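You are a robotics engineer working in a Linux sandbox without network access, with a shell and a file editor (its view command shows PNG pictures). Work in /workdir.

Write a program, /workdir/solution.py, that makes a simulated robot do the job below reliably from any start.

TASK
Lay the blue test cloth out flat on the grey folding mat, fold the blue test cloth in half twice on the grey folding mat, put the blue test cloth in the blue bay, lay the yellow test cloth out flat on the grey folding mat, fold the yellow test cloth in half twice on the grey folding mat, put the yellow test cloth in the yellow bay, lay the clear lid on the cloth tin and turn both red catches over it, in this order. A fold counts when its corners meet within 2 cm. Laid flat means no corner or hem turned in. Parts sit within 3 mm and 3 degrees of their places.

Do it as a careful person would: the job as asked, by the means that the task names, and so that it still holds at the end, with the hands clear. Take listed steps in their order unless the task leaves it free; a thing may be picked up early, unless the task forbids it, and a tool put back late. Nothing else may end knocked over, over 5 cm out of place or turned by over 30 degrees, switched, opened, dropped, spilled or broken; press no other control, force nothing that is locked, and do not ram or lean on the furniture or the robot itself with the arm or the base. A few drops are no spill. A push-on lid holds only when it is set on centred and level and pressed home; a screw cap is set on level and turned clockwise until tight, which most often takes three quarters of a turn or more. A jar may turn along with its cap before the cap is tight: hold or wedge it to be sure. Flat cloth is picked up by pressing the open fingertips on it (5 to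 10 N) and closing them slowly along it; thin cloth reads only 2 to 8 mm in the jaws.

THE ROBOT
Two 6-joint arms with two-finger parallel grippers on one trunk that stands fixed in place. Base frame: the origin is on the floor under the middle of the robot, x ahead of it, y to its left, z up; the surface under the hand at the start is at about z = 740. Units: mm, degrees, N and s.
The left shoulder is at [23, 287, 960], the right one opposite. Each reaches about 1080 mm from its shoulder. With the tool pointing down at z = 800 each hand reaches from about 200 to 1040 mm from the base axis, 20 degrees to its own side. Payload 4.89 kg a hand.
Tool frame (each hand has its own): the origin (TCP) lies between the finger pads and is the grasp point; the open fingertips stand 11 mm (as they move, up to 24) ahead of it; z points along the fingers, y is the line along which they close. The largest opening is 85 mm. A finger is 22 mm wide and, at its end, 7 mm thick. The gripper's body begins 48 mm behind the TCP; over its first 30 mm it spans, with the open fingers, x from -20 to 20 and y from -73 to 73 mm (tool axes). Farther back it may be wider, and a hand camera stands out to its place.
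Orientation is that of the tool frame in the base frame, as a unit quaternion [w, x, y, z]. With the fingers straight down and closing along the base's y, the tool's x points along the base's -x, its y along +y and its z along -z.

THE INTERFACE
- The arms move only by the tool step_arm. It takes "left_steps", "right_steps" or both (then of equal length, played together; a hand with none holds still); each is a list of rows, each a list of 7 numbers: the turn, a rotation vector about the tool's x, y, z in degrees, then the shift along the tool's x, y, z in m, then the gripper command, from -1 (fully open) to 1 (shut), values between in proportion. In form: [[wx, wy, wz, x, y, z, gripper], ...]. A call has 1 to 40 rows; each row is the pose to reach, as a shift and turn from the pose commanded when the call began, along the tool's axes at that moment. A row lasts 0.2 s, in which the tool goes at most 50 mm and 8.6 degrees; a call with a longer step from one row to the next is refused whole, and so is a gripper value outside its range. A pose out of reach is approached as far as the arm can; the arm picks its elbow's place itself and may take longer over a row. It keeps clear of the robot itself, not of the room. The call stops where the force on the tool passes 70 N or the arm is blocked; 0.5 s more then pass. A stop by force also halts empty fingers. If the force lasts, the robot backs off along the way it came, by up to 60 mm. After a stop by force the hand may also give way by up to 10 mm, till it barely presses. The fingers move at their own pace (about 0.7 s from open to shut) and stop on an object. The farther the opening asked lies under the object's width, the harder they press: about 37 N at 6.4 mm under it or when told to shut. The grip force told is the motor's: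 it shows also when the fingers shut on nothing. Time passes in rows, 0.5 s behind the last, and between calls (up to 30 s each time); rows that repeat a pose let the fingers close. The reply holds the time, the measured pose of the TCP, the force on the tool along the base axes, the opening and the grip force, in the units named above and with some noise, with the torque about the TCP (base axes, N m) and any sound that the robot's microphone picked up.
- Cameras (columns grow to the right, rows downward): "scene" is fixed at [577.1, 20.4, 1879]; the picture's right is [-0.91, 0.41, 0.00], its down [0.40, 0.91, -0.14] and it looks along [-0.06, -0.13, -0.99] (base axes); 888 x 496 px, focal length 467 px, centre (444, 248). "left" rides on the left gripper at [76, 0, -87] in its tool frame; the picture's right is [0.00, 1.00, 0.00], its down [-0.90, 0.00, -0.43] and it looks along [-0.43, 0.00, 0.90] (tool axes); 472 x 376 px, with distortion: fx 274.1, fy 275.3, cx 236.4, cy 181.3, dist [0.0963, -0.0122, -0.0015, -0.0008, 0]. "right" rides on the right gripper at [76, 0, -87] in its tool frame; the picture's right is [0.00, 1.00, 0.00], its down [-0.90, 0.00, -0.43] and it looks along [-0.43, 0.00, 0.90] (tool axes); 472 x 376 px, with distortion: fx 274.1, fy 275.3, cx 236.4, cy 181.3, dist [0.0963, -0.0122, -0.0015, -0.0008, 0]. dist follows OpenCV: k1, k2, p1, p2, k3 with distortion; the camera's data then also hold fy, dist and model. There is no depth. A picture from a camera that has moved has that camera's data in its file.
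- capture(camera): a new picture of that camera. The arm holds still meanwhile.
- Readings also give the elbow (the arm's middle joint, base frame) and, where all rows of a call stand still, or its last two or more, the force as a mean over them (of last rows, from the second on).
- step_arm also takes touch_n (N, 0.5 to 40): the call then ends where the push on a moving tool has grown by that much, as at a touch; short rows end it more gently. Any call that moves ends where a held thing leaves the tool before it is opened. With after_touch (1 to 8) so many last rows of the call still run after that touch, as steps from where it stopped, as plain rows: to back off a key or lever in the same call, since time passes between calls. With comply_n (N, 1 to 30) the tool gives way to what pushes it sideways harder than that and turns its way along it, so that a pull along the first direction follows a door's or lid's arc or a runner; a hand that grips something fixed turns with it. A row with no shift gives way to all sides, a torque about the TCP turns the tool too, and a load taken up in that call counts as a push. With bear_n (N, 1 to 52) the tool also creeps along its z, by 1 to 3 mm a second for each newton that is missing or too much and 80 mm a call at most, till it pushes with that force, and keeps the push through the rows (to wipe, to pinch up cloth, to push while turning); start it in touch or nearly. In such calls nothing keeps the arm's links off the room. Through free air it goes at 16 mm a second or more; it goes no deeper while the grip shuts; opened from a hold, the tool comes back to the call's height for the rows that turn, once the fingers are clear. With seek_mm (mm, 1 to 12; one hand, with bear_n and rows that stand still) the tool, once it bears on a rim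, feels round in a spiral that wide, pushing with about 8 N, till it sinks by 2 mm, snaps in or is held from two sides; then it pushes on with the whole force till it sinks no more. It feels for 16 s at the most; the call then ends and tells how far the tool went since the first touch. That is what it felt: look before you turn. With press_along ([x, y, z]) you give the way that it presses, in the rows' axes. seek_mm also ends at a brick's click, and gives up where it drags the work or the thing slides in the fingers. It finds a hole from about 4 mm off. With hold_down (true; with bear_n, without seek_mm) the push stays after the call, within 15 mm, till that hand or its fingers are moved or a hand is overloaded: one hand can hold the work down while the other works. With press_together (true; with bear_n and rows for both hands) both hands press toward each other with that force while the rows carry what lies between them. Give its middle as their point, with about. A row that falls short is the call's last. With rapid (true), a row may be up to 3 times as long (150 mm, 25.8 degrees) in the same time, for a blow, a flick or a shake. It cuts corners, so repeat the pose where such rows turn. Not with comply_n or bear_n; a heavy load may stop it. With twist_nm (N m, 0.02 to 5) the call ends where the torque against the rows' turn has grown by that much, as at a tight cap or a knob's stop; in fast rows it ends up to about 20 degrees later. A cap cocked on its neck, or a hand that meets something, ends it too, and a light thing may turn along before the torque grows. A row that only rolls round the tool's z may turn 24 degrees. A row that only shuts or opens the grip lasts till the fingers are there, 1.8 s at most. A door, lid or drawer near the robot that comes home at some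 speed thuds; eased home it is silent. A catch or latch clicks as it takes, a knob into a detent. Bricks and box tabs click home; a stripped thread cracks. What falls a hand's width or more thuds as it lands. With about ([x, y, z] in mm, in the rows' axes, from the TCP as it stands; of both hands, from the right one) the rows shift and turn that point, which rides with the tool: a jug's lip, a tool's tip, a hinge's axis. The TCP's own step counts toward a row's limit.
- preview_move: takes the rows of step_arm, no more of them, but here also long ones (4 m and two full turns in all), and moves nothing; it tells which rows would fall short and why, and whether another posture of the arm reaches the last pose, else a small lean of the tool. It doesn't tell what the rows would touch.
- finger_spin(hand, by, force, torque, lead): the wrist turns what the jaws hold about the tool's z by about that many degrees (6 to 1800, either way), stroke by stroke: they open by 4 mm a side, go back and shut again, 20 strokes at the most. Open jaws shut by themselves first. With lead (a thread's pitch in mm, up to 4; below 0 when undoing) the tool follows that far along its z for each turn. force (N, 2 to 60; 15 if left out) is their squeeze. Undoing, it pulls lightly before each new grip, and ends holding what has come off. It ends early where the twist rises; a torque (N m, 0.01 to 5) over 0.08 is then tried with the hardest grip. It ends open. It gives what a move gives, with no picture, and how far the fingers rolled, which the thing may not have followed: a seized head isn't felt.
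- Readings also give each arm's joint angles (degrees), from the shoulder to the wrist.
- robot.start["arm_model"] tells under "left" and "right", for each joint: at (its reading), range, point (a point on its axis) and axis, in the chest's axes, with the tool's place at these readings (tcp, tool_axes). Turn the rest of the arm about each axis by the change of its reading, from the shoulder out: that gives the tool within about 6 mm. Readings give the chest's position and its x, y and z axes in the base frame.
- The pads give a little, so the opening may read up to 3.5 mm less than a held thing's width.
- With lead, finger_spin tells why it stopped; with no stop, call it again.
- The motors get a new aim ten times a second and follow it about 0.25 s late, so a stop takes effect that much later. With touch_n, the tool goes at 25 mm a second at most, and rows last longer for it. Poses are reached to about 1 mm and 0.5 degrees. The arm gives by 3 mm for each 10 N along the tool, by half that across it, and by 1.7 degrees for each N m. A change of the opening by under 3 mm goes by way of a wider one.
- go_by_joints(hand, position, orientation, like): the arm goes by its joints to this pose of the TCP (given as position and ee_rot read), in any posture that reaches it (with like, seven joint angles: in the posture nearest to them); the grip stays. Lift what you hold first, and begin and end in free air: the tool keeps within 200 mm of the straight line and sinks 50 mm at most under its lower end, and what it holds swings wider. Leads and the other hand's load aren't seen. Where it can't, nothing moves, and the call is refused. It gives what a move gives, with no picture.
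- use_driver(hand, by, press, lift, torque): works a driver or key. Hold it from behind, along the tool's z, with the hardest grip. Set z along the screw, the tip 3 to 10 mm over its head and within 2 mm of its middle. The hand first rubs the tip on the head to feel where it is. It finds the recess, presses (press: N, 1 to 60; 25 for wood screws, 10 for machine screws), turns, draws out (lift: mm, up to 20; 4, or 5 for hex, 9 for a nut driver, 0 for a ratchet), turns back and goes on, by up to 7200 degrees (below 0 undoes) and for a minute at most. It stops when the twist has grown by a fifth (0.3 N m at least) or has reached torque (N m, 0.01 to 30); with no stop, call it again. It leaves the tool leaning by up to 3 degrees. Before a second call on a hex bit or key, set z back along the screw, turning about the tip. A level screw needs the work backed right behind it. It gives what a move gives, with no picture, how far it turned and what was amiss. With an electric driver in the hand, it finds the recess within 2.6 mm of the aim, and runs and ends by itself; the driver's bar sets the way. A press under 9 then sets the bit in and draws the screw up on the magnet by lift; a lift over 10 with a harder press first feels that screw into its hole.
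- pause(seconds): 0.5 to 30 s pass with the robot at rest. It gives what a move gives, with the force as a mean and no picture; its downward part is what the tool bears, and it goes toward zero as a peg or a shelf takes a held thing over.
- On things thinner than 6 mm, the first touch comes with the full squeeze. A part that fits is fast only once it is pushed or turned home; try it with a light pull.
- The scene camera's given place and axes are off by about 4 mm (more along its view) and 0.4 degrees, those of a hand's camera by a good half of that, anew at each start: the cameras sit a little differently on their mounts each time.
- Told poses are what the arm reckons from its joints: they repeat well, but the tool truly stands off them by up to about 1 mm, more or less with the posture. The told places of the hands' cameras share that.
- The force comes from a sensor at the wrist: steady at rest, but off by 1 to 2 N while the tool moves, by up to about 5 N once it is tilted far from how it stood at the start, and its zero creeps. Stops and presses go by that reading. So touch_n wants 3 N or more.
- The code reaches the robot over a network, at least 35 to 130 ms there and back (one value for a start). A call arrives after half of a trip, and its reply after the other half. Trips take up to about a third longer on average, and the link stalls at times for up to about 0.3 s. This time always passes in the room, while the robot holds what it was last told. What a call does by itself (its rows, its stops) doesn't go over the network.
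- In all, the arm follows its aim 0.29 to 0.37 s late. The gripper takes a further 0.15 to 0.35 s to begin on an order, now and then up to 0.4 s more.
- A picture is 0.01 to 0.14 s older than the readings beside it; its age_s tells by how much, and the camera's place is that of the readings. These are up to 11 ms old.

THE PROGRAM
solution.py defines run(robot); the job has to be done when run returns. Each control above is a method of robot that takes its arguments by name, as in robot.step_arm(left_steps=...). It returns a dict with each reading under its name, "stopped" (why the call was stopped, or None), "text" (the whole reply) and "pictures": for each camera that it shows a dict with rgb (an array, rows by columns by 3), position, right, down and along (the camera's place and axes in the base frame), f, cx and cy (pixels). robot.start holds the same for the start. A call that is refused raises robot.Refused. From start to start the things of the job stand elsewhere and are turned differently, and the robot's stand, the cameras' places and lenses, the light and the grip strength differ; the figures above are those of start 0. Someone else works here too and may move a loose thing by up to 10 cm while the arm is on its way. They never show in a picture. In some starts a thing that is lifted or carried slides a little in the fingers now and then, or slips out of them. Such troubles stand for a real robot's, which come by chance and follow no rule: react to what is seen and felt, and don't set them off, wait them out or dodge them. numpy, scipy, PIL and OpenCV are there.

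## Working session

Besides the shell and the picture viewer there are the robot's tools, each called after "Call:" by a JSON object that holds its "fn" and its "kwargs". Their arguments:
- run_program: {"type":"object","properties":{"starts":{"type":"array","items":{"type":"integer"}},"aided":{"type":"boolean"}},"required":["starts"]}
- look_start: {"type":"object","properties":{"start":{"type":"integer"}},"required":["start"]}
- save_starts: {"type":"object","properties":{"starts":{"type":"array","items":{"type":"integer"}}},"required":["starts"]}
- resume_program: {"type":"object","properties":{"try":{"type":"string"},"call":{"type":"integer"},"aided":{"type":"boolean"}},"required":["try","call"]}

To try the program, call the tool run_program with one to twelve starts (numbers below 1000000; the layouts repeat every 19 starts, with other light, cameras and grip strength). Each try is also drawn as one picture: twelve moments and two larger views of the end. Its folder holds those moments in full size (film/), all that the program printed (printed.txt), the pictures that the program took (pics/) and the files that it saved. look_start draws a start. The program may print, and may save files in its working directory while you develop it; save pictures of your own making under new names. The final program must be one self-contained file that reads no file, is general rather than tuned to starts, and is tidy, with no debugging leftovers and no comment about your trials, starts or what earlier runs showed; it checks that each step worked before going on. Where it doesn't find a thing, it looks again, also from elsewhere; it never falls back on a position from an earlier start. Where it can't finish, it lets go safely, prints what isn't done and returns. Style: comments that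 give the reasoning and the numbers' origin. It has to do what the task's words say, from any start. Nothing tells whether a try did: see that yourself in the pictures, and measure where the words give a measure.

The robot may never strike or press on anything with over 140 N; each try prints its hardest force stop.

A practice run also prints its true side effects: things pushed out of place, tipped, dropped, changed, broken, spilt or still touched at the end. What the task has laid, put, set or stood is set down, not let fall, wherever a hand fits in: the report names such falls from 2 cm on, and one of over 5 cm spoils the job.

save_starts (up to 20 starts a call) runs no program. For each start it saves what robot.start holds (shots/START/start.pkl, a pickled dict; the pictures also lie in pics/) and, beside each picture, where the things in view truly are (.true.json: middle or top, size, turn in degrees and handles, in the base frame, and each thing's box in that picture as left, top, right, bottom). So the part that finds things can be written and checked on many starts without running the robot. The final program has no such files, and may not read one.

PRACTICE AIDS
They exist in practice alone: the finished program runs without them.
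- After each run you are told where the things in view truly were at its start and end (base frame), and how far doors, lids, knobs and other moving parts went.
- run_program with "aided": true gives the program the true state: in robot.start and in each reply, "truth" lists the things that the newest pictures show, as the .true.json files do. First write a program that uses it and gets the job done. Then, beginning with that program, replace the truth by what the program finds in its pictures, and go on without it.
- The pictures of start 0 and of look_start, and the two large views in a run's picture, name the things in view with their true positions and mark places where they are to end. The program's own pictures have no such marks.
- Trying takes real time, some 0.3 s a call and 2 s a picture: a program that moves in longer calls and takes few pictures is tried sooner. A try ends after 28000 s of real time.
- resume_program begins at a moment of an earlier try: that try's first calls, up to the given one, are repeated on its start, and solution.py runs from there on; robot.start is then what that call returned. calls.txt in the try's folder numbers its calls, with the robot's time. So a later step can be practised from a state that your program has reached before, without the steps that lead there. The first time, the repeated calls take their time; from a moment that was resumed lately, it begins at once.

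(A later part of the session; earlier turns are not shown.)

View /workdir/dev/v/s.jpg

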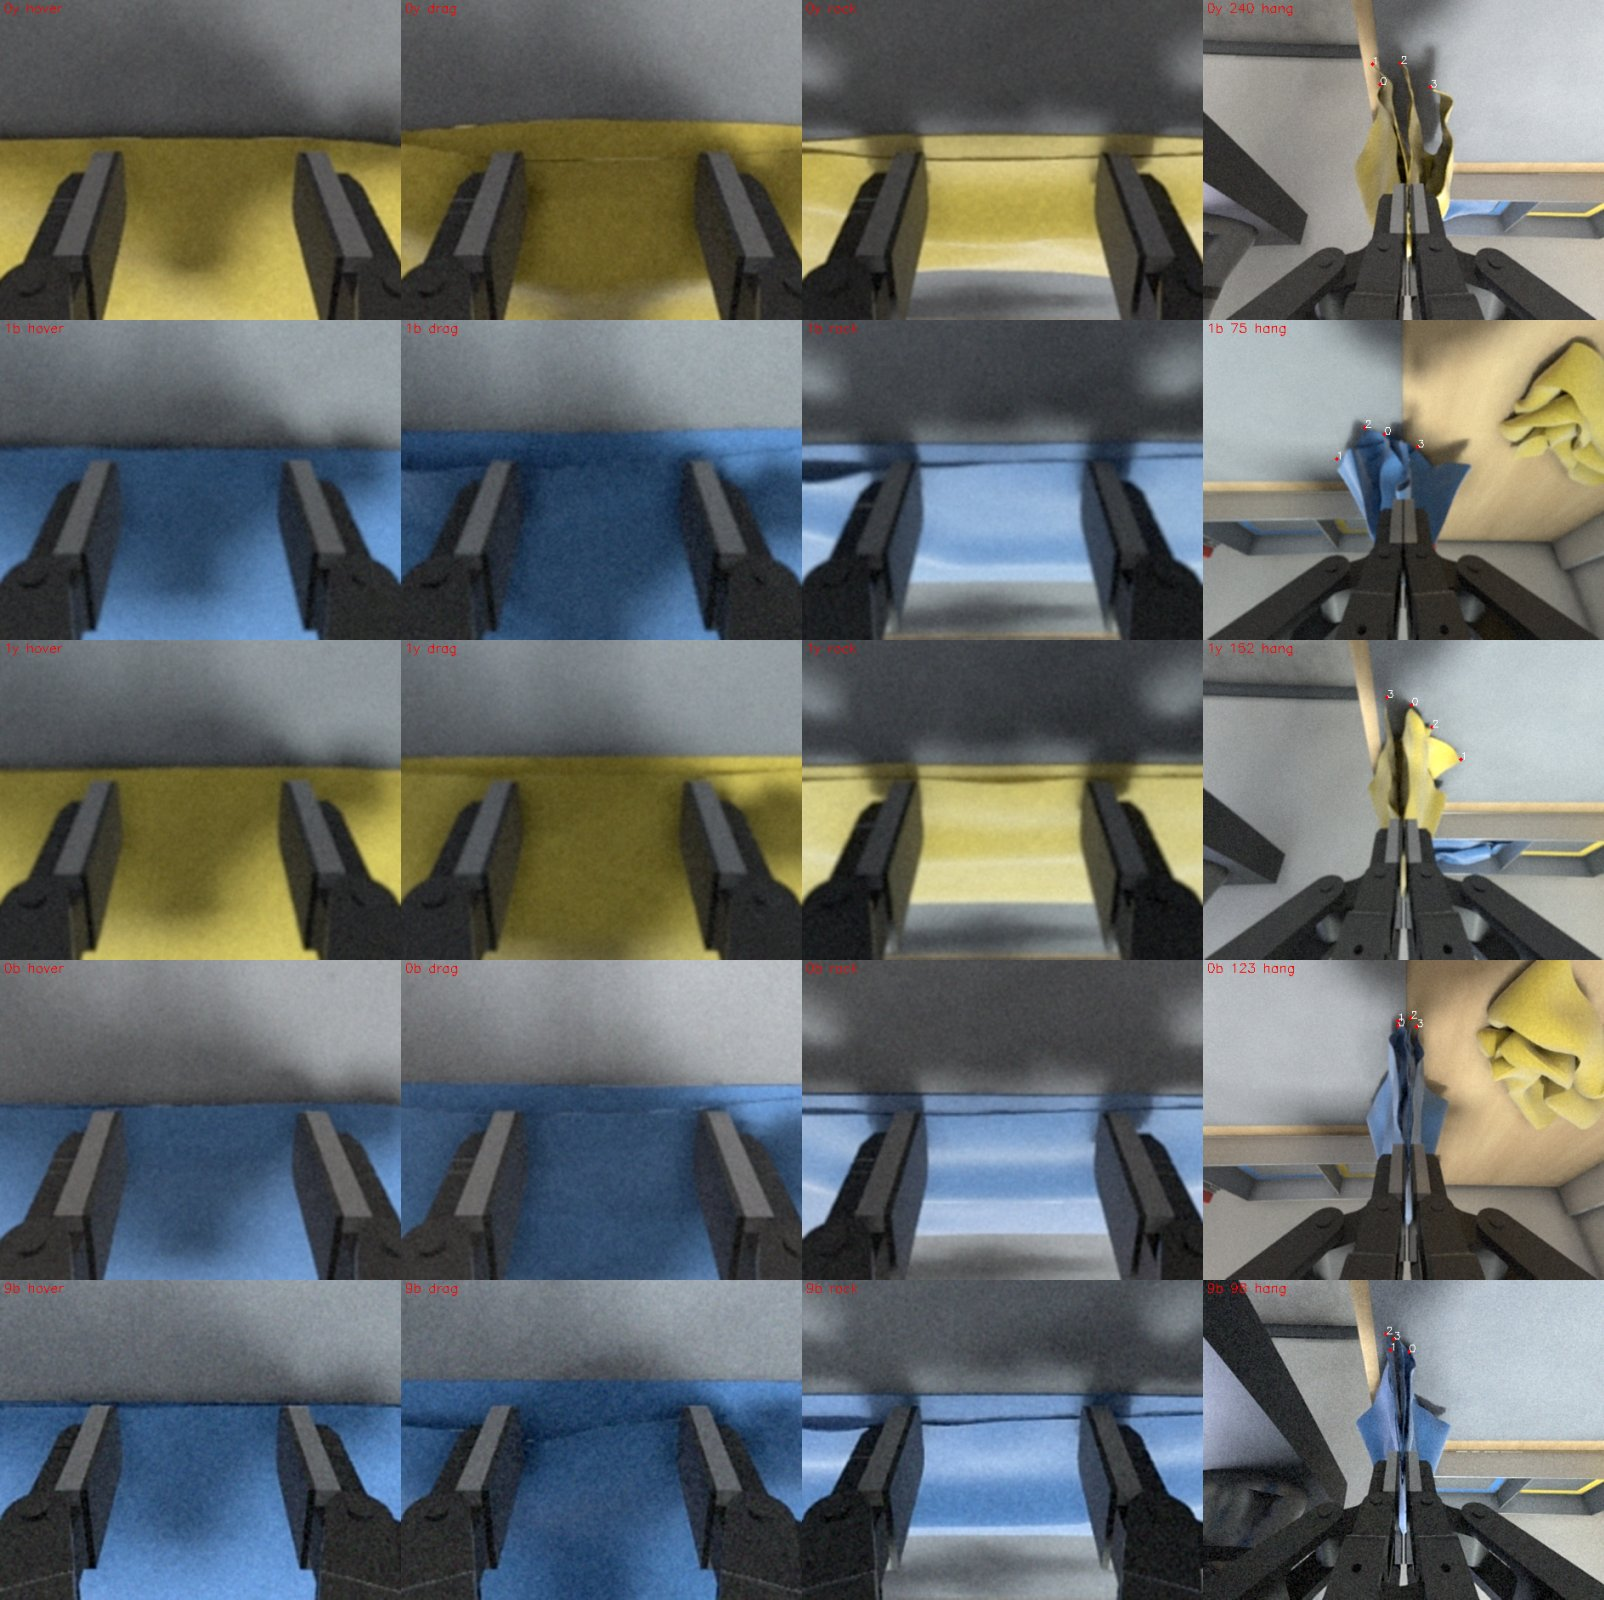

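```bash
cd /workdir/dev; wc -l p*.py d*.py f1.py z_log.py; cat p1_base.py
```

```text
   232 p1_base.py
   291 p2_see.py
   233 p3_050.py
   240 p3_bench.py
   381 p4_050.py
   447 p4_cloth.py
   374 p4_old.py
    23 peek.py
     6 d0.py
     6 d1.py
    41 f1.py
    46 z_log.py
  2320 total
import cv2
import numpy as np
from scipy import ndimage, optimize
from scipy.spatial.transform import Rotation

HANDS = ("left", "right")
SIDE = {"left": 1.0, "right": -1.0}          # sign of y on the hand's own side
OTHER = {"left": "right", "right": "left"}
TABLE_Z = 740.0
MAT_Z = 742.0
UP = np.array([0.0, 0.0, 1.0])


class Trouble(Exception):
    """A step did not work."""


def vec(*values):
    return np.array(values, float)


def at(xy, z):
    return vec(xy[0], xy[1], z)


def norm(v):
    return float(np.linalg.norm(v))


def unit(v):
    return np.asarray(v, float) / max(norm(v), 1e-9)


def heading(v):
    return float(np.degrees(np.arctan2(v[1], v[0])))


def way(degrees):
    return vec(np.cos(np.radians(degrees)), np.sin(np.radians(degrees)))


def left_of(v):
    return vec(-v[1], v[0])


def wrap(degrees, period=360.0):
    return (degrees + period / 2) % period - period / 2


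def turn(axis, degrees):
    return Rotation.from_rotvec(unit(axis) * degrees, degrees=True).as_matrix()


def down(yaw=0.0, lean=None):
    """Tool axes with the fingers down, closing across the heading `yaw`.

    `lean` is a level vector: the fingertips swing that way by its length in degrees.
    """
    axes = turn(UP, yaw) @ np.diag([-1.0, 1.0, -1.0])
    if lean is not None and norm(lean) > 0:
        axes = turn(vec(lean[1], -lean[0], 0), norm(lean)) @ axes
    return axes


def attitude(hand, place, axes):
    """The yaw and lean that give these axes. The yaw is taken on the turn that the wrist can make there.

    The last joint swings 175 degrees either way from the arm's own heading; the arm's plane passes
    through its base axis at (60, 420) and 133 mm beside the tool (arm_model).
    """
    lean = unit(axes[:2, 2]) * np.degrees(np.arccos(np.clip(-axes[2, 2], -1, 1)))
    x = down(0, lean).T @ axes[:, 0]
    reach = place[:2] - vec(60, 420 * SIDE[hand])
    middle = heading(reach) + SIDE[hand] * np.degrees(np.arcsin(133 / max(norm(reach), 200)))
    return middle + wrap(heading((x[0], -x[1])) - middle), lean


def tip_length(gap):
    """How far the fingertips stand ahead of the TCP: 24 mm shut and 11 mm open, on a 57 mm link."""
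    return 24.8 - 57.15 * (1 - np.sqrt(1 - (gap / 114.3 - 0.1) ** 2))


def tips(place, axes, gap, step=None):
    """The way point that puts the fingertips, not the TCP, at this place."""
    return place - axes[:, 2] * tip_length(gap), axes, gap, step


def eye(place, height, yaw=0.0, lean=-10.0):
    """The way point from which a hand's camera, `height` above a place, has it in the part that no finger hides.

    The camera rides at (76, 0, -87) on the tool, and that part's middle lies 16 degrees off the tool's axis.
    """
    axes = down(yaw, way(yaw) * lean)
    ray = down(yaw, way(yaw) * (lean + 16))[:, 2]
    return place + ray * height / ray[2] - axes @ vec(76, 0, -87), axes, 85


class Picture:
    """A camera's picture with its geometry."""

    def __init__(self, data, mount=np.zeros(6)):
        """`mount` corrects the told place (mm) and axes (degrees), both along the camera's own axes."""
        self.data = data
        self.rgb = np.ascontiguousarray(data["rgb"])
        told = np.array([data["right"], data["down"], data["along"]], float)
        self.position = np.array(data["position"], float) + mount[:3] @ told
        self.axes = Rotation.from_rotvec(mount[3:], degrees=True).as_matrix() @ told
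        self.matrix = np.array([[data["f"], 0, data["cx"]], [0, data.get("fy", data["f"]), data["cy"]], [0, 0, 1]])
        self.dist = np.array(data.get("dist", [0] * 5), float)

    def project(self, points):
        local = (np.asarray(points, float) - self.position) @ self.axes.T
        depth = np.maximum(local[..., 2], 1e-3)
        x, y = np.clip(local[..., 0] / depth, -2, 2), np.clip(local[..., 1] / depth, -2, 2)
        k1, k2, p1, p2, k3 = self.dist
        r2 = x * x + y * y
        gain = 1 + r2 * (k1 + r2 * (k2 + r2 * k3))
        u = x * gain + 2 * p1 * x * y + p2 * (r2 + 2 * x * x)
        v = y * gain + 2 * p2 * x * y + p1 * (r2 + 2 * y * y)
        return np.stack([u, v], -1) * np.diag(self.matrix)[:2] + self.matrix[:2, 2]

    def on_plane(self, pixels, z):
        """The level places of the points at height z that these pixels show."""
        pixels = np.asarray(pixels, float)
        flat = cv2.undistortPoints(pixels.reshape(-1, 1, 2), self.matrix, self.dist).reshape(-1, 2)
        rays = np.c_[flat, np.ones(len(flat))] @ self.axes
        places = self.position[:2] + rays[:, :2] * ((z - self.position[2]) / rays[:, 2:])
        return places.reshape(pixels.shape)


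class Arms:
    """Absolute moves of one or both hands, on top of step_arm's relative rows."""

    def __init__(self, robot):
        self.robot = robot
        self.state = dict(robot.start)
        self.order = {h: 0.0 if self.gap(h) < 10 else min(85.0, round(self.gap(h))) for h in HANDS}
        self.aim = {h: None for h in HANDS}
        self.mount = {camera: np.zeros(6) for camera in (*HANDS, "scene")}

    def note(self, reply):
        self.state.update(reply)
        return reply

    def pos(self, hand):
        return np.array(self.state[hand + "_position"], float)

    def rot(self, hand):
        w, x, y, z = self.state[hand + "_ee_rot"]
        return Rotation.from_quat([x, y, z, w]).as_matrix()

    def gap(self, hand):
        return self.state[hand + "_finger_gap"]

    def force(self, hand):
        return np.array(self.state[hand + "_ft_force"], float)

    def look(self, camera):
        return Picture(self.note(self.robot.capture(camera=camera))["pictures"][camera], self.mount[camera])

    def origin(self, hand, pressed):
        """The pose that rows count from. A hand that presses stands off its aim, so the aim is used then."""
        return self.aim[hand] if pressed and self.aim[hand] else (self.pos(hand), self.rot(hand))

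    def play(self, poses, pressed=False, **options):
        """Run absolute poses (place, axes, gap), one a row; False if the call ended early."""
        for first in range(0, len(next(iter(poses.values()))), 40):
            rows = {}
            for hand, chunk in poses.items():
                place, axes = self.origin(hand, pressed)
                rows[hand + "_steps"] = [
                    [*Rotation.from_matrix(axes.T @ r).as_rotvec(degrees=True), *(axes.T @ (p - place) / 1000), 1 - g / 42.5]
                    for p, r, g in chunk[first:first + 40]]
            reply = self.note(self.robot.step_arm(**rows, **options))
            ends = {hand: chunk[first:first + 40][-1] for hand, chunk in poses.items()}
            done = not reply["stopped"] and all(norm(self.pos(h) - end[0]) < 10 for h, end in ends.items())
            for hand, end in ends.items():
                self.order[hand], self.aim[hand] = end[2], end[:2] if done else None
            if not done:
                return False
        return True

    def move(self, paths, step=45.0, pressed=False, **options):
        """Take the hands together through way points (place, axes, gap, mm a row); None keeps a value."""
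        now = {h: (*self.origin(h, pressed), self.order[h]) for h in paths}
        poses = {h: [] for h in paths}
        for index in range(max(len(path) for path in paths.values())):
            legs, count = {}, 1
            for hand, path in paths.items():
                point = (tuple(path[index]) if index < len(path) else ()) + (None,) * 4
                goal = tuple(old if new is None else new for old, new in zip(now[hand], point))
                ends = [np.r_[place, np.hstack(attitude(hand, place, axes))] for place, axes, _ in (now[hand], goal)]
                leg = ends[1] - ends[0]
                # A row may hold 50 mm and 8.6 degrees.
                count = max(count, int(np.ceil(norm(leg[:3]) / (point[3] or step))), int(np.ceil((abs(leg[3]) + norm(leg[4:])) / 8.3)))
                legs[hand] = goal, ends
            for hand, (goal, ends) in legs.items():
                poses[hand] += [(row[:3], down(row[3], row[4:]), goal[2]) for row in np.linspace(*ends, count + 1)[1:]]
                now[hand] = goal
        return self.play(poses, pressed, **options)

    def go(self, hand, place=None, axes=None, gap=None, **options):
        return self.move({hand: [(place, axes, gap)]}, **options)

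    def view(self, hand, pose, **others):
        """Go to a pose and look. A picture may be 0.14 s older than its pose, so the hand first comes to rest."""
        self.move({hand: [pose, (), ()], **{other: [point] for other, point in others.items()}})
        return self.look(hand)

    def strain(self, hand, path):
        """Degrees by which a path comes too near the stretched elbow or the wrist's end stop; 0 if it is easy."""
        model = self.robot.start["arm_model"][hand]
        points, axes, known = (np.array(model[key], float) for key in ("point", "axis", "at"))
        joints = np.array(self.state[hand + "_joint angles"], float)
        worst = 0.0
        for place, goal, *_ in path:
            # Newton steps from the last posture follow the same branch as the moving arm.
            for _ in range(25):
                rot, shift, columns = np.eye(3), np.array(self.state["chest position"], float), []
                for point, axis, step in zip(points, axes, Rotation.from_rotvec(axes * (joints - known)[:, None], degrees=True).as_matrix()):
                    columns.append((rot @ point + shift, rot @ axis))
                    rot, shift = rot @ step, shift + rot @ (point - step @ point)
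                tcp = rot @ model["tcp"] + shift
                error = np.r_[(place - tcp) / 300, Rotation.from_matrix(goal @ (rot @ np.transpose(model["tool_axes"])).T).as_rotvec()]
                if norm(error) < 0.005:
                    break
                through, about = np.array(columns).transpose(1, 0, 2)
                jacobian = np.c_[np.cross(about, tcp - through) / 300, about].T
                change = jacobian.T @ np.linalg.solve(jacobian @ jacobian.T + 0.002 * np.eye(6), error)
                joints += np.degrees(change) * min(1.0, 0.6 / norm(change))
            worst = max(worst, 18 - joints[3], abs(joints[6]) - 167, 300 * norm(error) - 2)
        return worst
```

```bash
cd /workdir/dev; cat p2_see.py
```

```text
# Sizes and heights of the things, in mm, as measured in the hand cameras' pictures and by touch.
MAT_SIZE = (366, 476)
RIM_SIZE, RIM_Z = (350, 170), 744.0          # the grey rim under the lid's plate; it sinks into the tin
HANDLE = (60, 18)
SEATED_HANDLE_Z = 802.0                      # the handle's mid-height with the lid on the tin
KNOB_SPAN, KNOB_Z = 384.0, 804.0
KNOB_OFFSET = 3.0                            # a knob's middle lies off its pivot, toward its tongue


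class Plan:
    """A picture redrawn as seen from above on the level plane z: columns run along x, rows along y."""

    def __init__(self, picture, centre, half, z=MAT_Z, mm=1.0, grey=(1.0, 1.0, 1.0)):
        self.origin, self.mm = np.asarray(centre[:2], float) - half, mm
        x, y = np.meshgrid(*[self.origin[i] + np.arange(0, 2 * half[i], mm) for i in (0, 1)])
        pixels = picture.project(np.stack([x, y, np.full_like(x, z)], -1)).astype(np.float32)
        height, width = picture.rgb.shape[:2]
        self.seen = np.all((pixels >= 1) & (pixels <= (width - 2, height - 2)), -1)
        # A hand camera's open fingers fill the lower corners of its picture and its palm the lower rim.
        across, low = np.moveaxis((pixels - picture.matrix[:2, 2]) / picture.matrix[0, 0], -1, 0)
        self.seen &= (low < 0.62) & ((np.abs(across) < 0.32) | (low < 0.10 + 0.65 * np.maximum(0, np.abs(across) - 0.47)))
        rgb = cv2.GaussianBlur(picture.rgb.astype(np.float32), (0, 0), 0.6) * (np.mean(grey) / np.float32(grey))
        self.rgb = cv2.remap(rgb.astype(np.float32), pixels[..., 0], pixels[..., 1], cv2.INTER_LINEAR)
        self.xy = np.stack([x, y], -1)
        # Log ratios against green do not change with shade; the offset calms the noise in the dark.
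        logs = np.log(self.rgb + 6)
        self.red, self.blue = logs[..., 0] - logs[..., 1], logs[..., 2] - logs[..., 1]
        self.light = logs.mean(-1)

    def places(self, pixels):
        return self.origin + np.asarray(pixels, float) * self.mm

    def sample(self, image, places):
        pixels = (np.asarray(places, float) - self.origin) / self.mm
        return ndimage.map_coordinates(image.astype(np.float32), [pixels[..., 1], pixels[..., 0]], order=1)

    def dark_lines(self, width):
        """How much darker each place is than what lies on both sides of it, within that many mm."""
        light = np.where(self.seen, self.light, 0).astype(np.float32)
        return cv2.morphologyEx(light, cv2.MORPH_BLACKHAT, disc(width / self.mm)) * self.seen

    def cloth_colour(self, colour):
        """About 1 on that cloth and 0 or less on mat and wood.

        Against grey, (red, blue) is (-0.3, 0.35) on the blue cloth, (0.16, -0.75) on the yellow one
        and (0.2, -0.33) on wood.
        """
        if colour == "blue":
            return (self.blue - self.red) / 0.7
        return (-self.blue - 1.5 * self.red) / 0.5


def blobs(mask, least):
    """The connected parts of a mask with at least that many pixels, largest first."""
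    count, labels, stats, _ = cv2.connectedComponentsWithStats(mask.astype(np.uint8))
    order = sorted(range(1, count), key=lambda i: -stats[i, cv2.CC_STAT_AREA])
    return [labels == i for i in order if stats[i, cv2.CC_STAT_AREA] >= least]


def disc(size):
    return cv2.getStructuringElement(cv2.MORPH_ELLIPSE, (int(size) | 1,) * 2)


def tidy(mask, close, open_):
    mask = cv2.morphologyEx(mask.astype(np.uint8), cv2.MORPH_OPEN, disc(open_))
    return ndimage.binary_fill_holes(cv2.morphologyEx(mask, cv2.MORPH_CLOSE, disc(close)))


def cross(a, b):
    return a[..., 0] * b[..., 1] - a[..., 1] * b[..., 0]


class Box:
    """A level rectangle: its centre, the heading of its length, and its length and width."""

    def __init__(self, centre, yaw, size):
        self.centre, self.yaw, self.size = np.asarray(centre, float), float(yaw), np.asarray(size, float)

    def normals(self, sides):
        return way(self.yaw + 90 * sides).T

    def corners(self):
        return cv2.boxPoints((tuple(self.centre), tuple(self.size), self.yaw)).astype(float)

    def outside(self, places):
        """How far places lie beyond the sides; below 0 inside."""
        return (np.abs((places - self.centre) @ turn(UP, self.yaw)[:2, :2]) - self.size / 2).max(-1)

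    def misfit(self, places, sides):
        return ((places - self.centre) * self.normals(sides)).sum(1) - self.size[sides % 2] / 2

    def trace(self, plan, image, reach, least, order):
        """Places within `reach` of the sides where the image (order 0) or its outward slope (order 1) peaks."""
        sides = np.repeat(np.arange(4), 30)
        normals = self.normals(sides)
        along = np.tile(np.linspace(-0.46, 0.46, 30), 4) * self.size[1 - sides % 2]
        feet = self.centre + normals * self.size[sides % 2, None] / 2 + self.normals(sides + 1) * along[:, None]
        lines = feet[:, None] + normals[:, None] * np.arange(-reach, reach, 0.25)[:, None]
        profiles = ndimage.gaussian_filter1d(plan.sample(image, lines), 6, axis=1, order=order) * 4 ** order
        good = (profiles.max(1) > least) & (plan.sample(plan.seen, lines).min(1) > 0.9)
        return lines[np.arange(len(lines)), profiles.argmax(1)][good], sides[good]

    def fitted(self, places, sides):
        """The rectangle that fits the traced places best, and how many of each side's agree with it.

        A camera's scale may be off by a percent or two, so the size may give that much.
        """
        def box(values):
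            return Box(values[:2], values[2], self.size * (1 + values[3] / 100))

        best = box(optimize.least_squares(lambda v: np.r_[box(v).misfit(places, sides), v[3]],
                                          [*self.centre, self.yaw, 0], loss="soft_l1").x)
        return best, np.bincount(sides[np.abs(best.misfit(places, sides)) < 3], minlength=4)


def best_box(plan, image, size, rings, yaws):
    """Where a pattern of nested rectangles (growth in mm, weight) matches a plan's image best."""
    half = int(np.hypot(*size) / 2 / plan.mm) + 6
    best = -np.inf, None
    for yaw in yaws:
        pattern = np.zeros((2 * half + 1,) * 2, np.float32)
        for growth, weight in rings:
            ring = Box((half, half), yaw, (np.asarray(size) + growth) / plan.mm).corners()
            cv2.polylines(pattern, [np.int32(ring * 16)], True, weight, shift=4)
        score = cv2.filter2D(image.astype(np.float32), -1, pattern / np.abs(pattern).sum(), borderType=cv2.BORDER_CONSTANT)
        _, most, _, pixel = cv2.minMaxLoc(score)
        if most > best[0]:
            best = most, Box(plan.places(pixel), yaw, size)
    return best[1]


def mat_edges(picture, mat):
    """Places on the mat's edges near this guess: outward, grey gives way to wood there."""
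    plan = Plan(picture, mat.centre, mat.size / 2 + 40)
    return mat.trace(plan, plan.red - plan.blue, 12, 0.02, 1)


def find_mat(picture):
    plan = Plan(picture, picture.position, vec(480, 480), mm=3)
    # Clipping keeps the strong colours of the cloths and the tin's frames from outweighing the wood.
    wood = plan.red - plan.blue
    wood = np.clip(wood - np.median(wood[plan.seen]), -0.5, 0.5) * plan.seen
    guess = best_box(plan, wood, MAT_SIZE, ((8, 1), (-8, -1)), np.arange(-6, 6.1, 1.5))
    mat, support = guess.fitted(*mat_edges(picture, guess))
    return mat if np.sort(support)[1] >= 12 else None


def find_lid(picture, centre, half):
    """The lid on the table, by its rim: the clear plate hardly shows, and the handle may shine like the mat."""
    plan = Plan(picture, centre, half, z=RIM_Z, mm=2)
    lines = cv2.GaussianBlur(np.minimum(plan.dark_lines(14), 0.2), (0, 0), 1.2)
    guess = best_box(plan, lines, RIM_SIZE, ((0, 2), (-24, -1), (24, -1)), np.arange(-90, 90, 2.0))
    plan = Plan(picture, guess.centre, vec(220, 220), z=RIM_Z)
    lid, support = guess.fitted(*guess.trace(plan, plan.dark_lines(14), 8, 0.03, 0))
    return lid if np.sort(support)[1] >= 10 and support.sum() >= 60 else None


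def block(plan, picture, mask, z, height):
    """Centre, heading, length and width of the upright block at mid-height z that has this silhouette."""
    places = plan.xy[mask]
    centre = places.mean(0)
    # Seen from the side, the block's height smears the silhouette along the line of sight.
    smear = (centre - picture.position[:2]) / (picture.position[2] - z) * height
    spreads, axes = np.linalg.eigh(np.cov(places.T) - np.outer(smear, smear) / 12)
    return Box(centre, wrap(heading(axes[:, 1]), 180), np.sqrt(12 * np.abs(spreads[::-1])))


class Catch:
    """A catch as its knob shows it. Open, the tongue points to the mat; `sense` is the way that it turns to shut."""

    def __init__(self, knob, sense, tin_yaw):
        self.sense = sense
        self.angle = wrap(sense * (knob.yaw - tin_yaw - 90) - 45, 180) + 45
        self.pivot = knob.centre - KNOB_OFFSET * way(tin_yaw + 90 + sense * self.angle)


def find_catches(picture, grey):
    """The front and the back catch, or None."""
    plan = Plan(picture, picture.position, vec(420, 420), z=KNOB_Z, grey=grey)
    # Against grey the knobs have a red ratio near 1; wood and yellow stay under 0.3.
    knobs = [block(plan, picture, mask, KNOB_Z, 16) for mask in blobs((plan.red > 0.5) & plan.seen, 120)[:4]]
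    for front in knobs:
        for back in knobs:
            span = back.centre - front.centre
            if span[0] > 0 and abs(norm(span) - KNOB_SPAN) < 15:
                return Catch(front, -1, heading(span)), Catch(back, 1, heading(span))
    return None


def find_handles(picture):
    """Black bars of the size of the lid's handle, placed as if the lid lay on the tin."""
    plan = Plan(picture, picture.position[:2] - vec(0, 160), vec(300, 230), z=SEATED_HANDLE_Z, mm=1.0)
    bars = [block(plan, picture, mask, SEATED_HANDLE_Z, 26) for mask in blobs(tidy(plan.dark_lines(45) > 0.5, 9, 3), 500)]
    return [bar for bar in bars if 45 < bar.size[0] < 72 and bar.size[1] < 36]


def locate_handle(first, second):
    """The middle of the handle in space and its heading, from two pictures; None if they show none."""
    for one in find_handles(first):
        for two in find_handles(second):
            rays = [at(bar.centre, SEATED_HANDLE_Z) - seen.position for bar, seen in ((one, first), (two, second))]
            lengths = np.linalg.lstsq(np.c_[rays[0], -rays[1]], second.position - first.position, rcond=None)[0]
            ends = [seen.position + length * ray for seen, length, ray in zip((first, second), lengths, rays)]
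            if norm(ends[0] - ends[1]) < 5 and 752 < ends[0][2] < 845:
                return (ends[0] + ends[1]) / 2, one.yaw + wrap(two.yaw - one.yaw, 180) / 2
    return None


class Corner:
    """A jutting point of an outline: its tip, the way into the cloth, its angle and its two straight edges."""

    def __init__(self, index, tip, inward, angle, edges):
        self.index, self.tip, self.inward, self.angle, self.edges = index, tip, inward, angle, edges


class Outline:
    """The rim of a cloth as seen from above, counterclockwise, a point every 2 mm."""

    def __init__(self, plan, mask):
        pixels = max(cv2.findContours(mask.astype(np.uint8), cv2.RETR_EXTERNAL, cv2.CHAIN_APPROX_NONE)[0], key=len)[:, 0]
        points = ndimage.gaussian_filter1d(plan.places(pixels), 2.0, axis=0, mode="wrap")
        if cross(points, np.roll(points, -1, 0)).sum() < 0:
            points = points[::-1]
        ring = np.vstack([points, points[:1]])
        along = np.r_[0, np.cumsum(np.linalg.norm(np.diff(ring, axis=0), axis=1))]
        self.points = np.stack([np.interp(np.arange(0, along[-1], 2.0), along, ring[:, i]) for i in (0, 1)], -1)
        self.area = mask.sum() * plan.mm ** 2
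        self.centre = plan.xy[mask].mean(0)
        self.whole = bool(plan.seen[ndimage.binary_dilation(mask, iterations=3)].all()
                          and not (mask[[0, -1]].any() or mask[:, [0, -1]].any()))
        self.corners = self.find_corners()

    def arc(self, first, last):
        return self.points[np.arange(first, last + np.sign(last - first), np.sign(last - first)) % len(self.points)]

    def depth(self, place):
        """How far a place lies inside the rim."""
        return cv2.pointPolygonTest(self.points.astype(np.float32), tuple(map(float, place)), True)

    def nearest(self, place):
        return int(np.argmin(np.linalg.norm(self.points - place, axis=1)))

    def quad(self):
        """The corners of the four straight sides that fit the rim: near left, near right, far right, far left."""
        centre, _, yaw = cv2.minAreaRect(self.points.astype(np.float32))
        lines = []
        for side in range(4):
            outward = way(wrap(yaw, 90) + 90 + 90 * side)
            out, along = (self.points - centre) @ outward, (self.points - centre) @ left_of(outward)
            chosen = (out > 0.6 * out.max()) & (np.abs(along) < 0.8 * np.abs(along).max())
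            slope, offset = np.polyfit(along[chosen], out[chosen], 1) if chosen.sum() > 5 else (0, out.max())
            lines.append((outward - np.clip(slope, -0.5, 0.5) * left_of(outward), offset))
        return np.array([centre + np.linalg.solve(*zip(lines[i], lines[(i + 1) % 4])) for i in range(4)])

    def flaws(self):
        """The quad's side lengths, how far the rim strays from each side, and how much of each corner is missing."""
        quad = self.quad()
        ahead = np.roll(quad, -1, 0)
        strays = [max(abs(self.depth(start + share * (end - start))) for share in np.linspace(0.1, 0.9, 25)) for start, end in zip(quad, ahead)]
        return np.linalg.norm(ahead - quad, axis=1), np.array(strays), np.array([-self.depth(corner) for corner in quad])

    def angles(self, span):
        ahead, behind = (np.roll(self.points, -k, 0) - self.points for k in (span, -span))
        return np.degrees(np.arctan2(cross(ahead, behind), (ahead * behind).sum(1))) % 360

    def straight(self, index, sense):
        """How far the rim runs from a corner, one way, before it bends by more than 3 mm."""
        length = 0.0
        for count in range(8, len(self.points) // 2, 2):
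            arc = self.arc(index + 3 * sense, index + count * sense)
            if np.abs(cross(arc - arc[0], unit(arc[-1] - arc[0]))).max() > 3 + 0.015 * count:
                break
            length = norm(arc[-1] - self.points[index])
        return length

    def find_corners(self):
        sharp = 0.6 * self.angles(8) + 0.4 * self.angles(16)
        corners = []
        for index in np.flatnonzero((sharp == ndimage.minimum_filter1d(sharp, 21, mode="wrap")) & (sharp < 150)):
            ways = [unit(np.diff(self.arc(index + 3 * s, index + 15 * s)[[0, -1]], axis=0)[0]) for s in (1, -1)]
            angle = (heading(ways[1]) - heading(ways[0])) % 360
            corners.append(Corner(index, self.points[index], way(heading(ways[0]) + angle / 2), angle,
                                  [self.straight(index, s) for s in (1, -1)]))
        return corners


def find_cloth(plan, colour, allowed=True):
    """The outline of the largest patch of that colour, or None."""
    found = blobs(tidy((plan.cloth_colour(colour) > 0.45) & plan.seen & allowed, 9, 3), 5000 / plan.mm ** 2)
    return Outline(plan, found[0]) if found else None
```

```bash
cd /workdir/dev; cat p3_bench.py
```

```text
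# The side wall stands 158 mm from the tin's middle and the right forearm's end 165 mm to that side of
# an upright tool, so over the tin the fingertips lean toward the wall, which swings the arm away from it.
TIN_LEAN = 9.0
LID_GRIP_Z = 774.0          # the TCP for a lid on the mat: the fingertips then stay 3 mm over its plate
WALL_Z = 787.0              # the top of the tin's walls
LID_HIGH_Z = LID_GRIP_Z + 80   # the rim then passes 10 mm over the knobs
SEAT_RISE = 39.5            # from the mat to the lid's seat; caught on a wall it stands 3 to 8 mm higher


def lid_axes(hand, yaw):
    """The tool's axes for holding a lid whose length has this heading."""
    return down(yaw) if hand == "left" else down(yaw - 90, way(yaw - 90) * TIN_LEAN)


class Bench:
    """The mat, the tin, its lid and its catches."""

    def __init__(self, arms):
        self.arms = arms
        self.mat = None
        self.grey = None
        self.tin = None

    def parked(self, hand):
        """Beside the mat, where the hand casts no shadow on it and clears the cabinet and the wall."""
        return at(self.mat + (vec(-120, 340) if hand == "left" else vec(-60, -280)), 1020), down(), None

    def survey(self):
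        """Find the mat, and on its edges the errors of the hand cameras' mounts (about 2 mm and 0.2 degrees)."""
        arms = self.arms
        for spot in ((500, -120), (620, -120), (400, -120), (500, 30), (500, -250)):
            mat = find_mat(arms.view("right", eye(at(spot, MAT_Z), 460), left=(vec(460, 330, 1080), down(), 85)))
            if mat:
                break
        else:
            raise Trouble("the mat is not in sight")
        self.mat = mat.centre
        # A mount's error turns with the hand and grows with its height, while the mat stays put.
        views = []
        for hand, offset, height, yaw, lean in (("right", (0, 0), 460, 0, -10), ("right", (0, -40), 460, -90, -5),
                                                ("right", (0, -160), 300, -90, TIN_LEAN), ("left", (0, 120), 420, -90, -5),
                                                ("left", (-110, 238), 190, -90, 15)):
            picture = arms.view(hand, eye(at(mat.centre + offset, MAT_Z), height, yaw, lean), **{OTHER[hand]: self.parked(OTHER[hand])})
            places, sides = mat_edges(picture, mat)
            views.append((hand, picture, picture.project(np.c_[places, np.full(len(places), MAT_Z)]), sides))

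        def misfits(values):
            box, mounts = Box(values[:2], values[2], np.add(MAT_SIZE, values[3])), dict(zip(HANDS, values[4:].reshape(2, 6)))
            edges = [box.misfit(Picture(seen.data, mounts[hand]).on_plane(pixels, MAT_Z), sides)
                     for hand, seen, pixels, sides in views if len(sides)]
            return np.r_[np.concatenate(edges), values[3] / 1.5, values[4:] / np.tile(np.repeat((1.5, 0.15), 3), 2)]

        values = optimize.least_squares(misfits, np.r_[mat.centre, mat.yaw, np.zeros(13)], loss="soft_l1").x
        self.mat = values[:2]
        arms.mount.update(zip(HANDS, values[4:].reshape(2, 6)))
        dbg('MOUNT', *[np.round(v, 2).tolist() for v in (values[4:10], values[10:])], [len(v[3]) for v in views])
        plan = Plan(views[0][1], self.mat - vec(0, 80), vec(160, 140), mm=4)
        self.grey = np.median(plan.rgb[plan.seen], 0)
        arms.go("left", *self.parked("left"))

    def see_tin(self):
        """The tin, its catches and the picture. The tin is loose, so it is looked at before each use."""
        for offset in ((45, -360), (130, -360), (-40, -360), (45, -260)):
            picture = self.arms.view("right", eye(at(self.mat + offset, 790), 300, -90, TIN_LEAN))
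            catches = find_catches(picture, self.grey)
            if catches:
                front, back = (catch.pivot for catch in catches)
                self.tin = Box((front + back) / 2, heading(back - front), (358, 184))
                return self.tin, catches, picture
        raise Trouble("the tin is not in sight")

    def see_lid(self, hand, first=None):
        """Look for the lid where it was, then beside the mat and on it."""
        spots = [self.mat + offset for offset in ((60, 320), (200, 330), (-40, 280), (0, 100), (0, -80))]
        for spot in ([] if first is None else [first]) + spots[0 if hand == "left" else 3:]:
            lid = find_lid(self.arms.view(hand, eye(at(spot, MAT_Z), 420)), spot, vec(330, 330))
            if lid:
                return lid
        raise Trouble("the lid is not in sight")

    def grip_handle(self, hand, place, yaw):
        """Grip the handle that has this heading, with the TCP at this place.

        The left hand takes it across. The right hand takes it by its ends, since then it can lean while
        the lid stays level.
        """
        arms = self.arms
        width = HANDLE[1] if hand == "left" else HANDLE[0]
        arms.go(hand, place + 32 * UP, lid_axes(hand, yaw), min(85, width + 40))
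        arms.go(hand, place, step=5, touch_n=5)
        if arms.pos(hand)[2] < place[2] + 4:
            arms.go(hand, gap=0)
            if abs(arms.gap(hand) - width) < 4:
                return True
        self.let_go(hand)
        return False

    def take_lid(self, hand, lid):
        """Pick the lid from the table, after a last look in case it was moved."""
        for _ in range(6):
            yaw = wrap(lid.yaw, 180)
            pose = eye(at(lid.centre, RIM_Z), 300, *((yaw, 0) if hand == "left" else (yaw - 90, TIN_LEAN)))
            seen = find_lid(self.arms.view(hand, pose), lid.centre, vec(280, 280)) or self.see_lid(hand, lid.centre)
            moved, lid = norm(seen.centre - lid.centre) > 15, seen
            if not moved and self.grip_handle(hand, at(lid.centre, LID_GRIP_Z), yaw + wrap(lid.yaw - yaw, 180)):
                return
        raise Trouble("the lid's handle could not be gripped")

    def set_down(self, hand, place):
        """Lower the held lid until it is borne, which is expected with the TCP at this place."""
        if self.arms.go(hand, place + 12 * UP, step=20):
            self.arms.go(hand, place - 8 * UP, step=2.5, touch_n=5)

    def let_go(self, hand):
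        self.arms.move({hand: [(None, None, 85), (self.arms.pos(hand) + 70 * UP, None, None, 25)]})

    def shift_lid(self, lid, goal):
        """The left hand lays the lid at the goal, lengthwise ahead. It carries it low, in case it slips."""
        arms = self.arms
        for _ in range(4):
            self.take_lid("left", lid)
            carry = LID_GRIP_Z + 18
            # It turns where its corners, 201 mm out, miss both the cabinet and the heaps.
            turning = at(self.mat + vec(-10, 220), carry)
            if arms.move({"left": [(at(arms.pos("left"), carry), None, None, 10), (turning, None, None, 30),
                                   (None, down()), (at(goal, carry), None, None, 30)]}):
                self.set_down("left", at(goal, LID_GRIP_Z))
            self.let_go("left")
            lid = self.see_lid("left", goal)
            if norm(lid.centre - goal) < 20 and abs(wrap(lid.yaw, 180)) < 10:
                return lid
        raise Trouble("the lid could not be moved")

    def clear_mat(self):
        """Move the lid aside if it lies on the mat."""
        self.arms.go("right", *self.parked("right"))
        lid = self.see_lid("left")
        if lid.corners()[:, 1].min() < self.mat[1] + MAT_SIZE[1] / 2 - 3:
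            self.shift_lid(lid, self.mat + vec(5, 365))
        self.arms.go("left", *self.parked("left"))

    def seat_lid(self, tin):
        """Put the lid in corner first, since its rim has only 1 mm of play.

        The tilted lid dips one corner well inside the walls and slides into the tin's corner. As it is
        levelled, the walls guide the rim like the blades of scissors, and the loose tin gives a little.
        """
        arms = self.arms
        seat = at(tin.centre, LID_GRIP_Z + SEAT_RISE)
        frame = turn(UP, tin.yaw)
        corner = frame @ vec(-178, 90, WALL_Z - seat[2])

        def pose(shift, pitch, roll, step=None):
            tilt = turn(frame[:, 1], -pitch) @ turn(frame[:, 0], -roll)
            return seat + corner + frame @ shift - tilt @ corner, tilt @ lid_axes("right", tin.yaw), None, step

        # The far end must still miss its knob, 9 mm off. Sideways, a second try allows for a slide in the fingers.
        for spare in (5, 11):
            inside, home = vec(4.5, -spare, 1.5), vec(-2.5, spare - 2, 1.5)
            if arms.move({"right": [pose(inside + 12 * UP, 2, 3, 20), (), pose(inside, 2, 3, 4), (), pose(home, 2, 3, 3),
                                    pose(home, 2, 1.5), pose(home, 2, 0), pose(home, 1.3, 0), pose(home, 0.6, 0), pose(home, 0, 0)]}):
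                arms.move({"right": [pose(home - vec(-1.5, 1, 9), 0, 0, 2)]}, touch_n=5)
            if abs(arms.gap("right") - HANDLE[0]) > 4:
                return False
            if arms.pos("right")[2] < seat[2] + 1.9:
                return True
            arms.go("right", arms.pos("right") + 14 * UP)
        self.set_down("right", seat)
        return False

    def retrieve_lid(self, goal):
        """Bring back to the mat a lid that slipped out or lies askew on the tin, at whatever height and tilt."""
        arms = self.arms
        for offset in ((45, -280), (45, -360), (20, -120), (45, -280), (45, -200)):
            found = locate_handle(*(arms.view("right", eye(at(self.mat + offset + vec(x, 0), 790), 340, -90, TIN_LEAN)) for x in (-70, 70)))
            # On the mat the handle's middle is at z = 763; 3 mm more spare the fingertips a tilted plate.
            if found and self.grip_handle("right", found[0] + (LID_GRIP_Z - 760) * UP, found[1]):
                high = max(LID_HIGH_Z, arms.pos("right")[2] + 25)
                if arms.move({"right": [(at(arms.pos("right"), high), None, None, 15), (at(goal, high), lid_axes("right", 0), None, 35)]}):
                    self.set_down("right", at(goal, LID_GRIP_Z + 3))
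                    self.let_go("right")
                    break
                self.let_go("right")
        return self.see_lid("right", goal)

    def lay_lid(self):
        """Only the left hand reaches the lid and only the right one the tin, so it changes hands on the mat."""
        arms = self.arms
        meeting = self.mat + vec(10, 0)
        arms.go("right", *self.parked("right"))
        lid = self.shift_lid(self.see_lid("left"), meeting)
        arms.go("left", *self.parked("left"))
        for _ in range(5):
            tin = self.see_tin()[0]
            self.take_lid("right", lid)
            low, beside = LID_GRIP_Z + 18, tin.centre + vec(0, 215)
            seated = arms.move({"right": [(at(arms.pos("right"), low), None, None, 10), (at(beside, low), lid_axes("right", tin.yaw), None, 30),
                                          (at(beside, LID_HIGH_Z), None, None, 25), (at(tin.centre, LID_HIGH_Z), None, None, 35)]}) and self.seat_lid(tin)
            self.let_go("right")
            if seated:
                tin, _, picture = self.see_tin()
                if any(norm(bar.centre - tin.centre) < 4.5 for bar in find_handles(picture)):
                    return
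            lid = self.retrieve_lid(meeting)
        raise Trouble("the lid does not seat")

    def turn_catch(self, catch, tin):
        """Turn a knob in a loose fork, which does not drag the tin, until it clicks at its stop."""
        arms = self.arms

        def fork(z, angle, gap, step=None):
            return tips(at(catch.pivot, z), down(tin.yaw - 90 + catch.sense * angle, vec(0, -TIN_LEAN)), gap, step)

        clicked = False
        arms.move({"right": [fork(870, catch.angle, 26), fork(822, catch.angle, 26, 25)]})
        if arms.move({"right": [fork(799, catch.angle, 26, 5)]}, touch_n=5):
            arms.move({"right": [fork(799, catch.angle, 12), ()]})
            # The knob lags the 12 mm fork by about 8 degrees.
            for angle in (97, 102, 106):
                arms.move({"right": [fork(799, angle, 12), ()]})
                clicked = "click" in arms.state["text"]
                if clicked:
                    break
            arms.move({"right": [fork(799, 92, 26), ()]})
        arms.go("right", arms.pos("right") + 70 * UP, step=25)
        return clicked

    def turn_catches(self):
        """A catch is shut when its knob is seen along the tin and it has clicked or been driven home twice."""
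        sure = [0, 0]
        for _ in range(4):
            tin, catches, _ = self.see_tin()
            todo = [index for index, catch in enumerate(catches) if catch.angle < 78 or sure[index] < 2]
            if not todo:
                return
            for index in todo:
                sure[index] += 2 if self.turn_catch(catches[index], tin) else 1
        raise Trouble("a catch does not turn")
```

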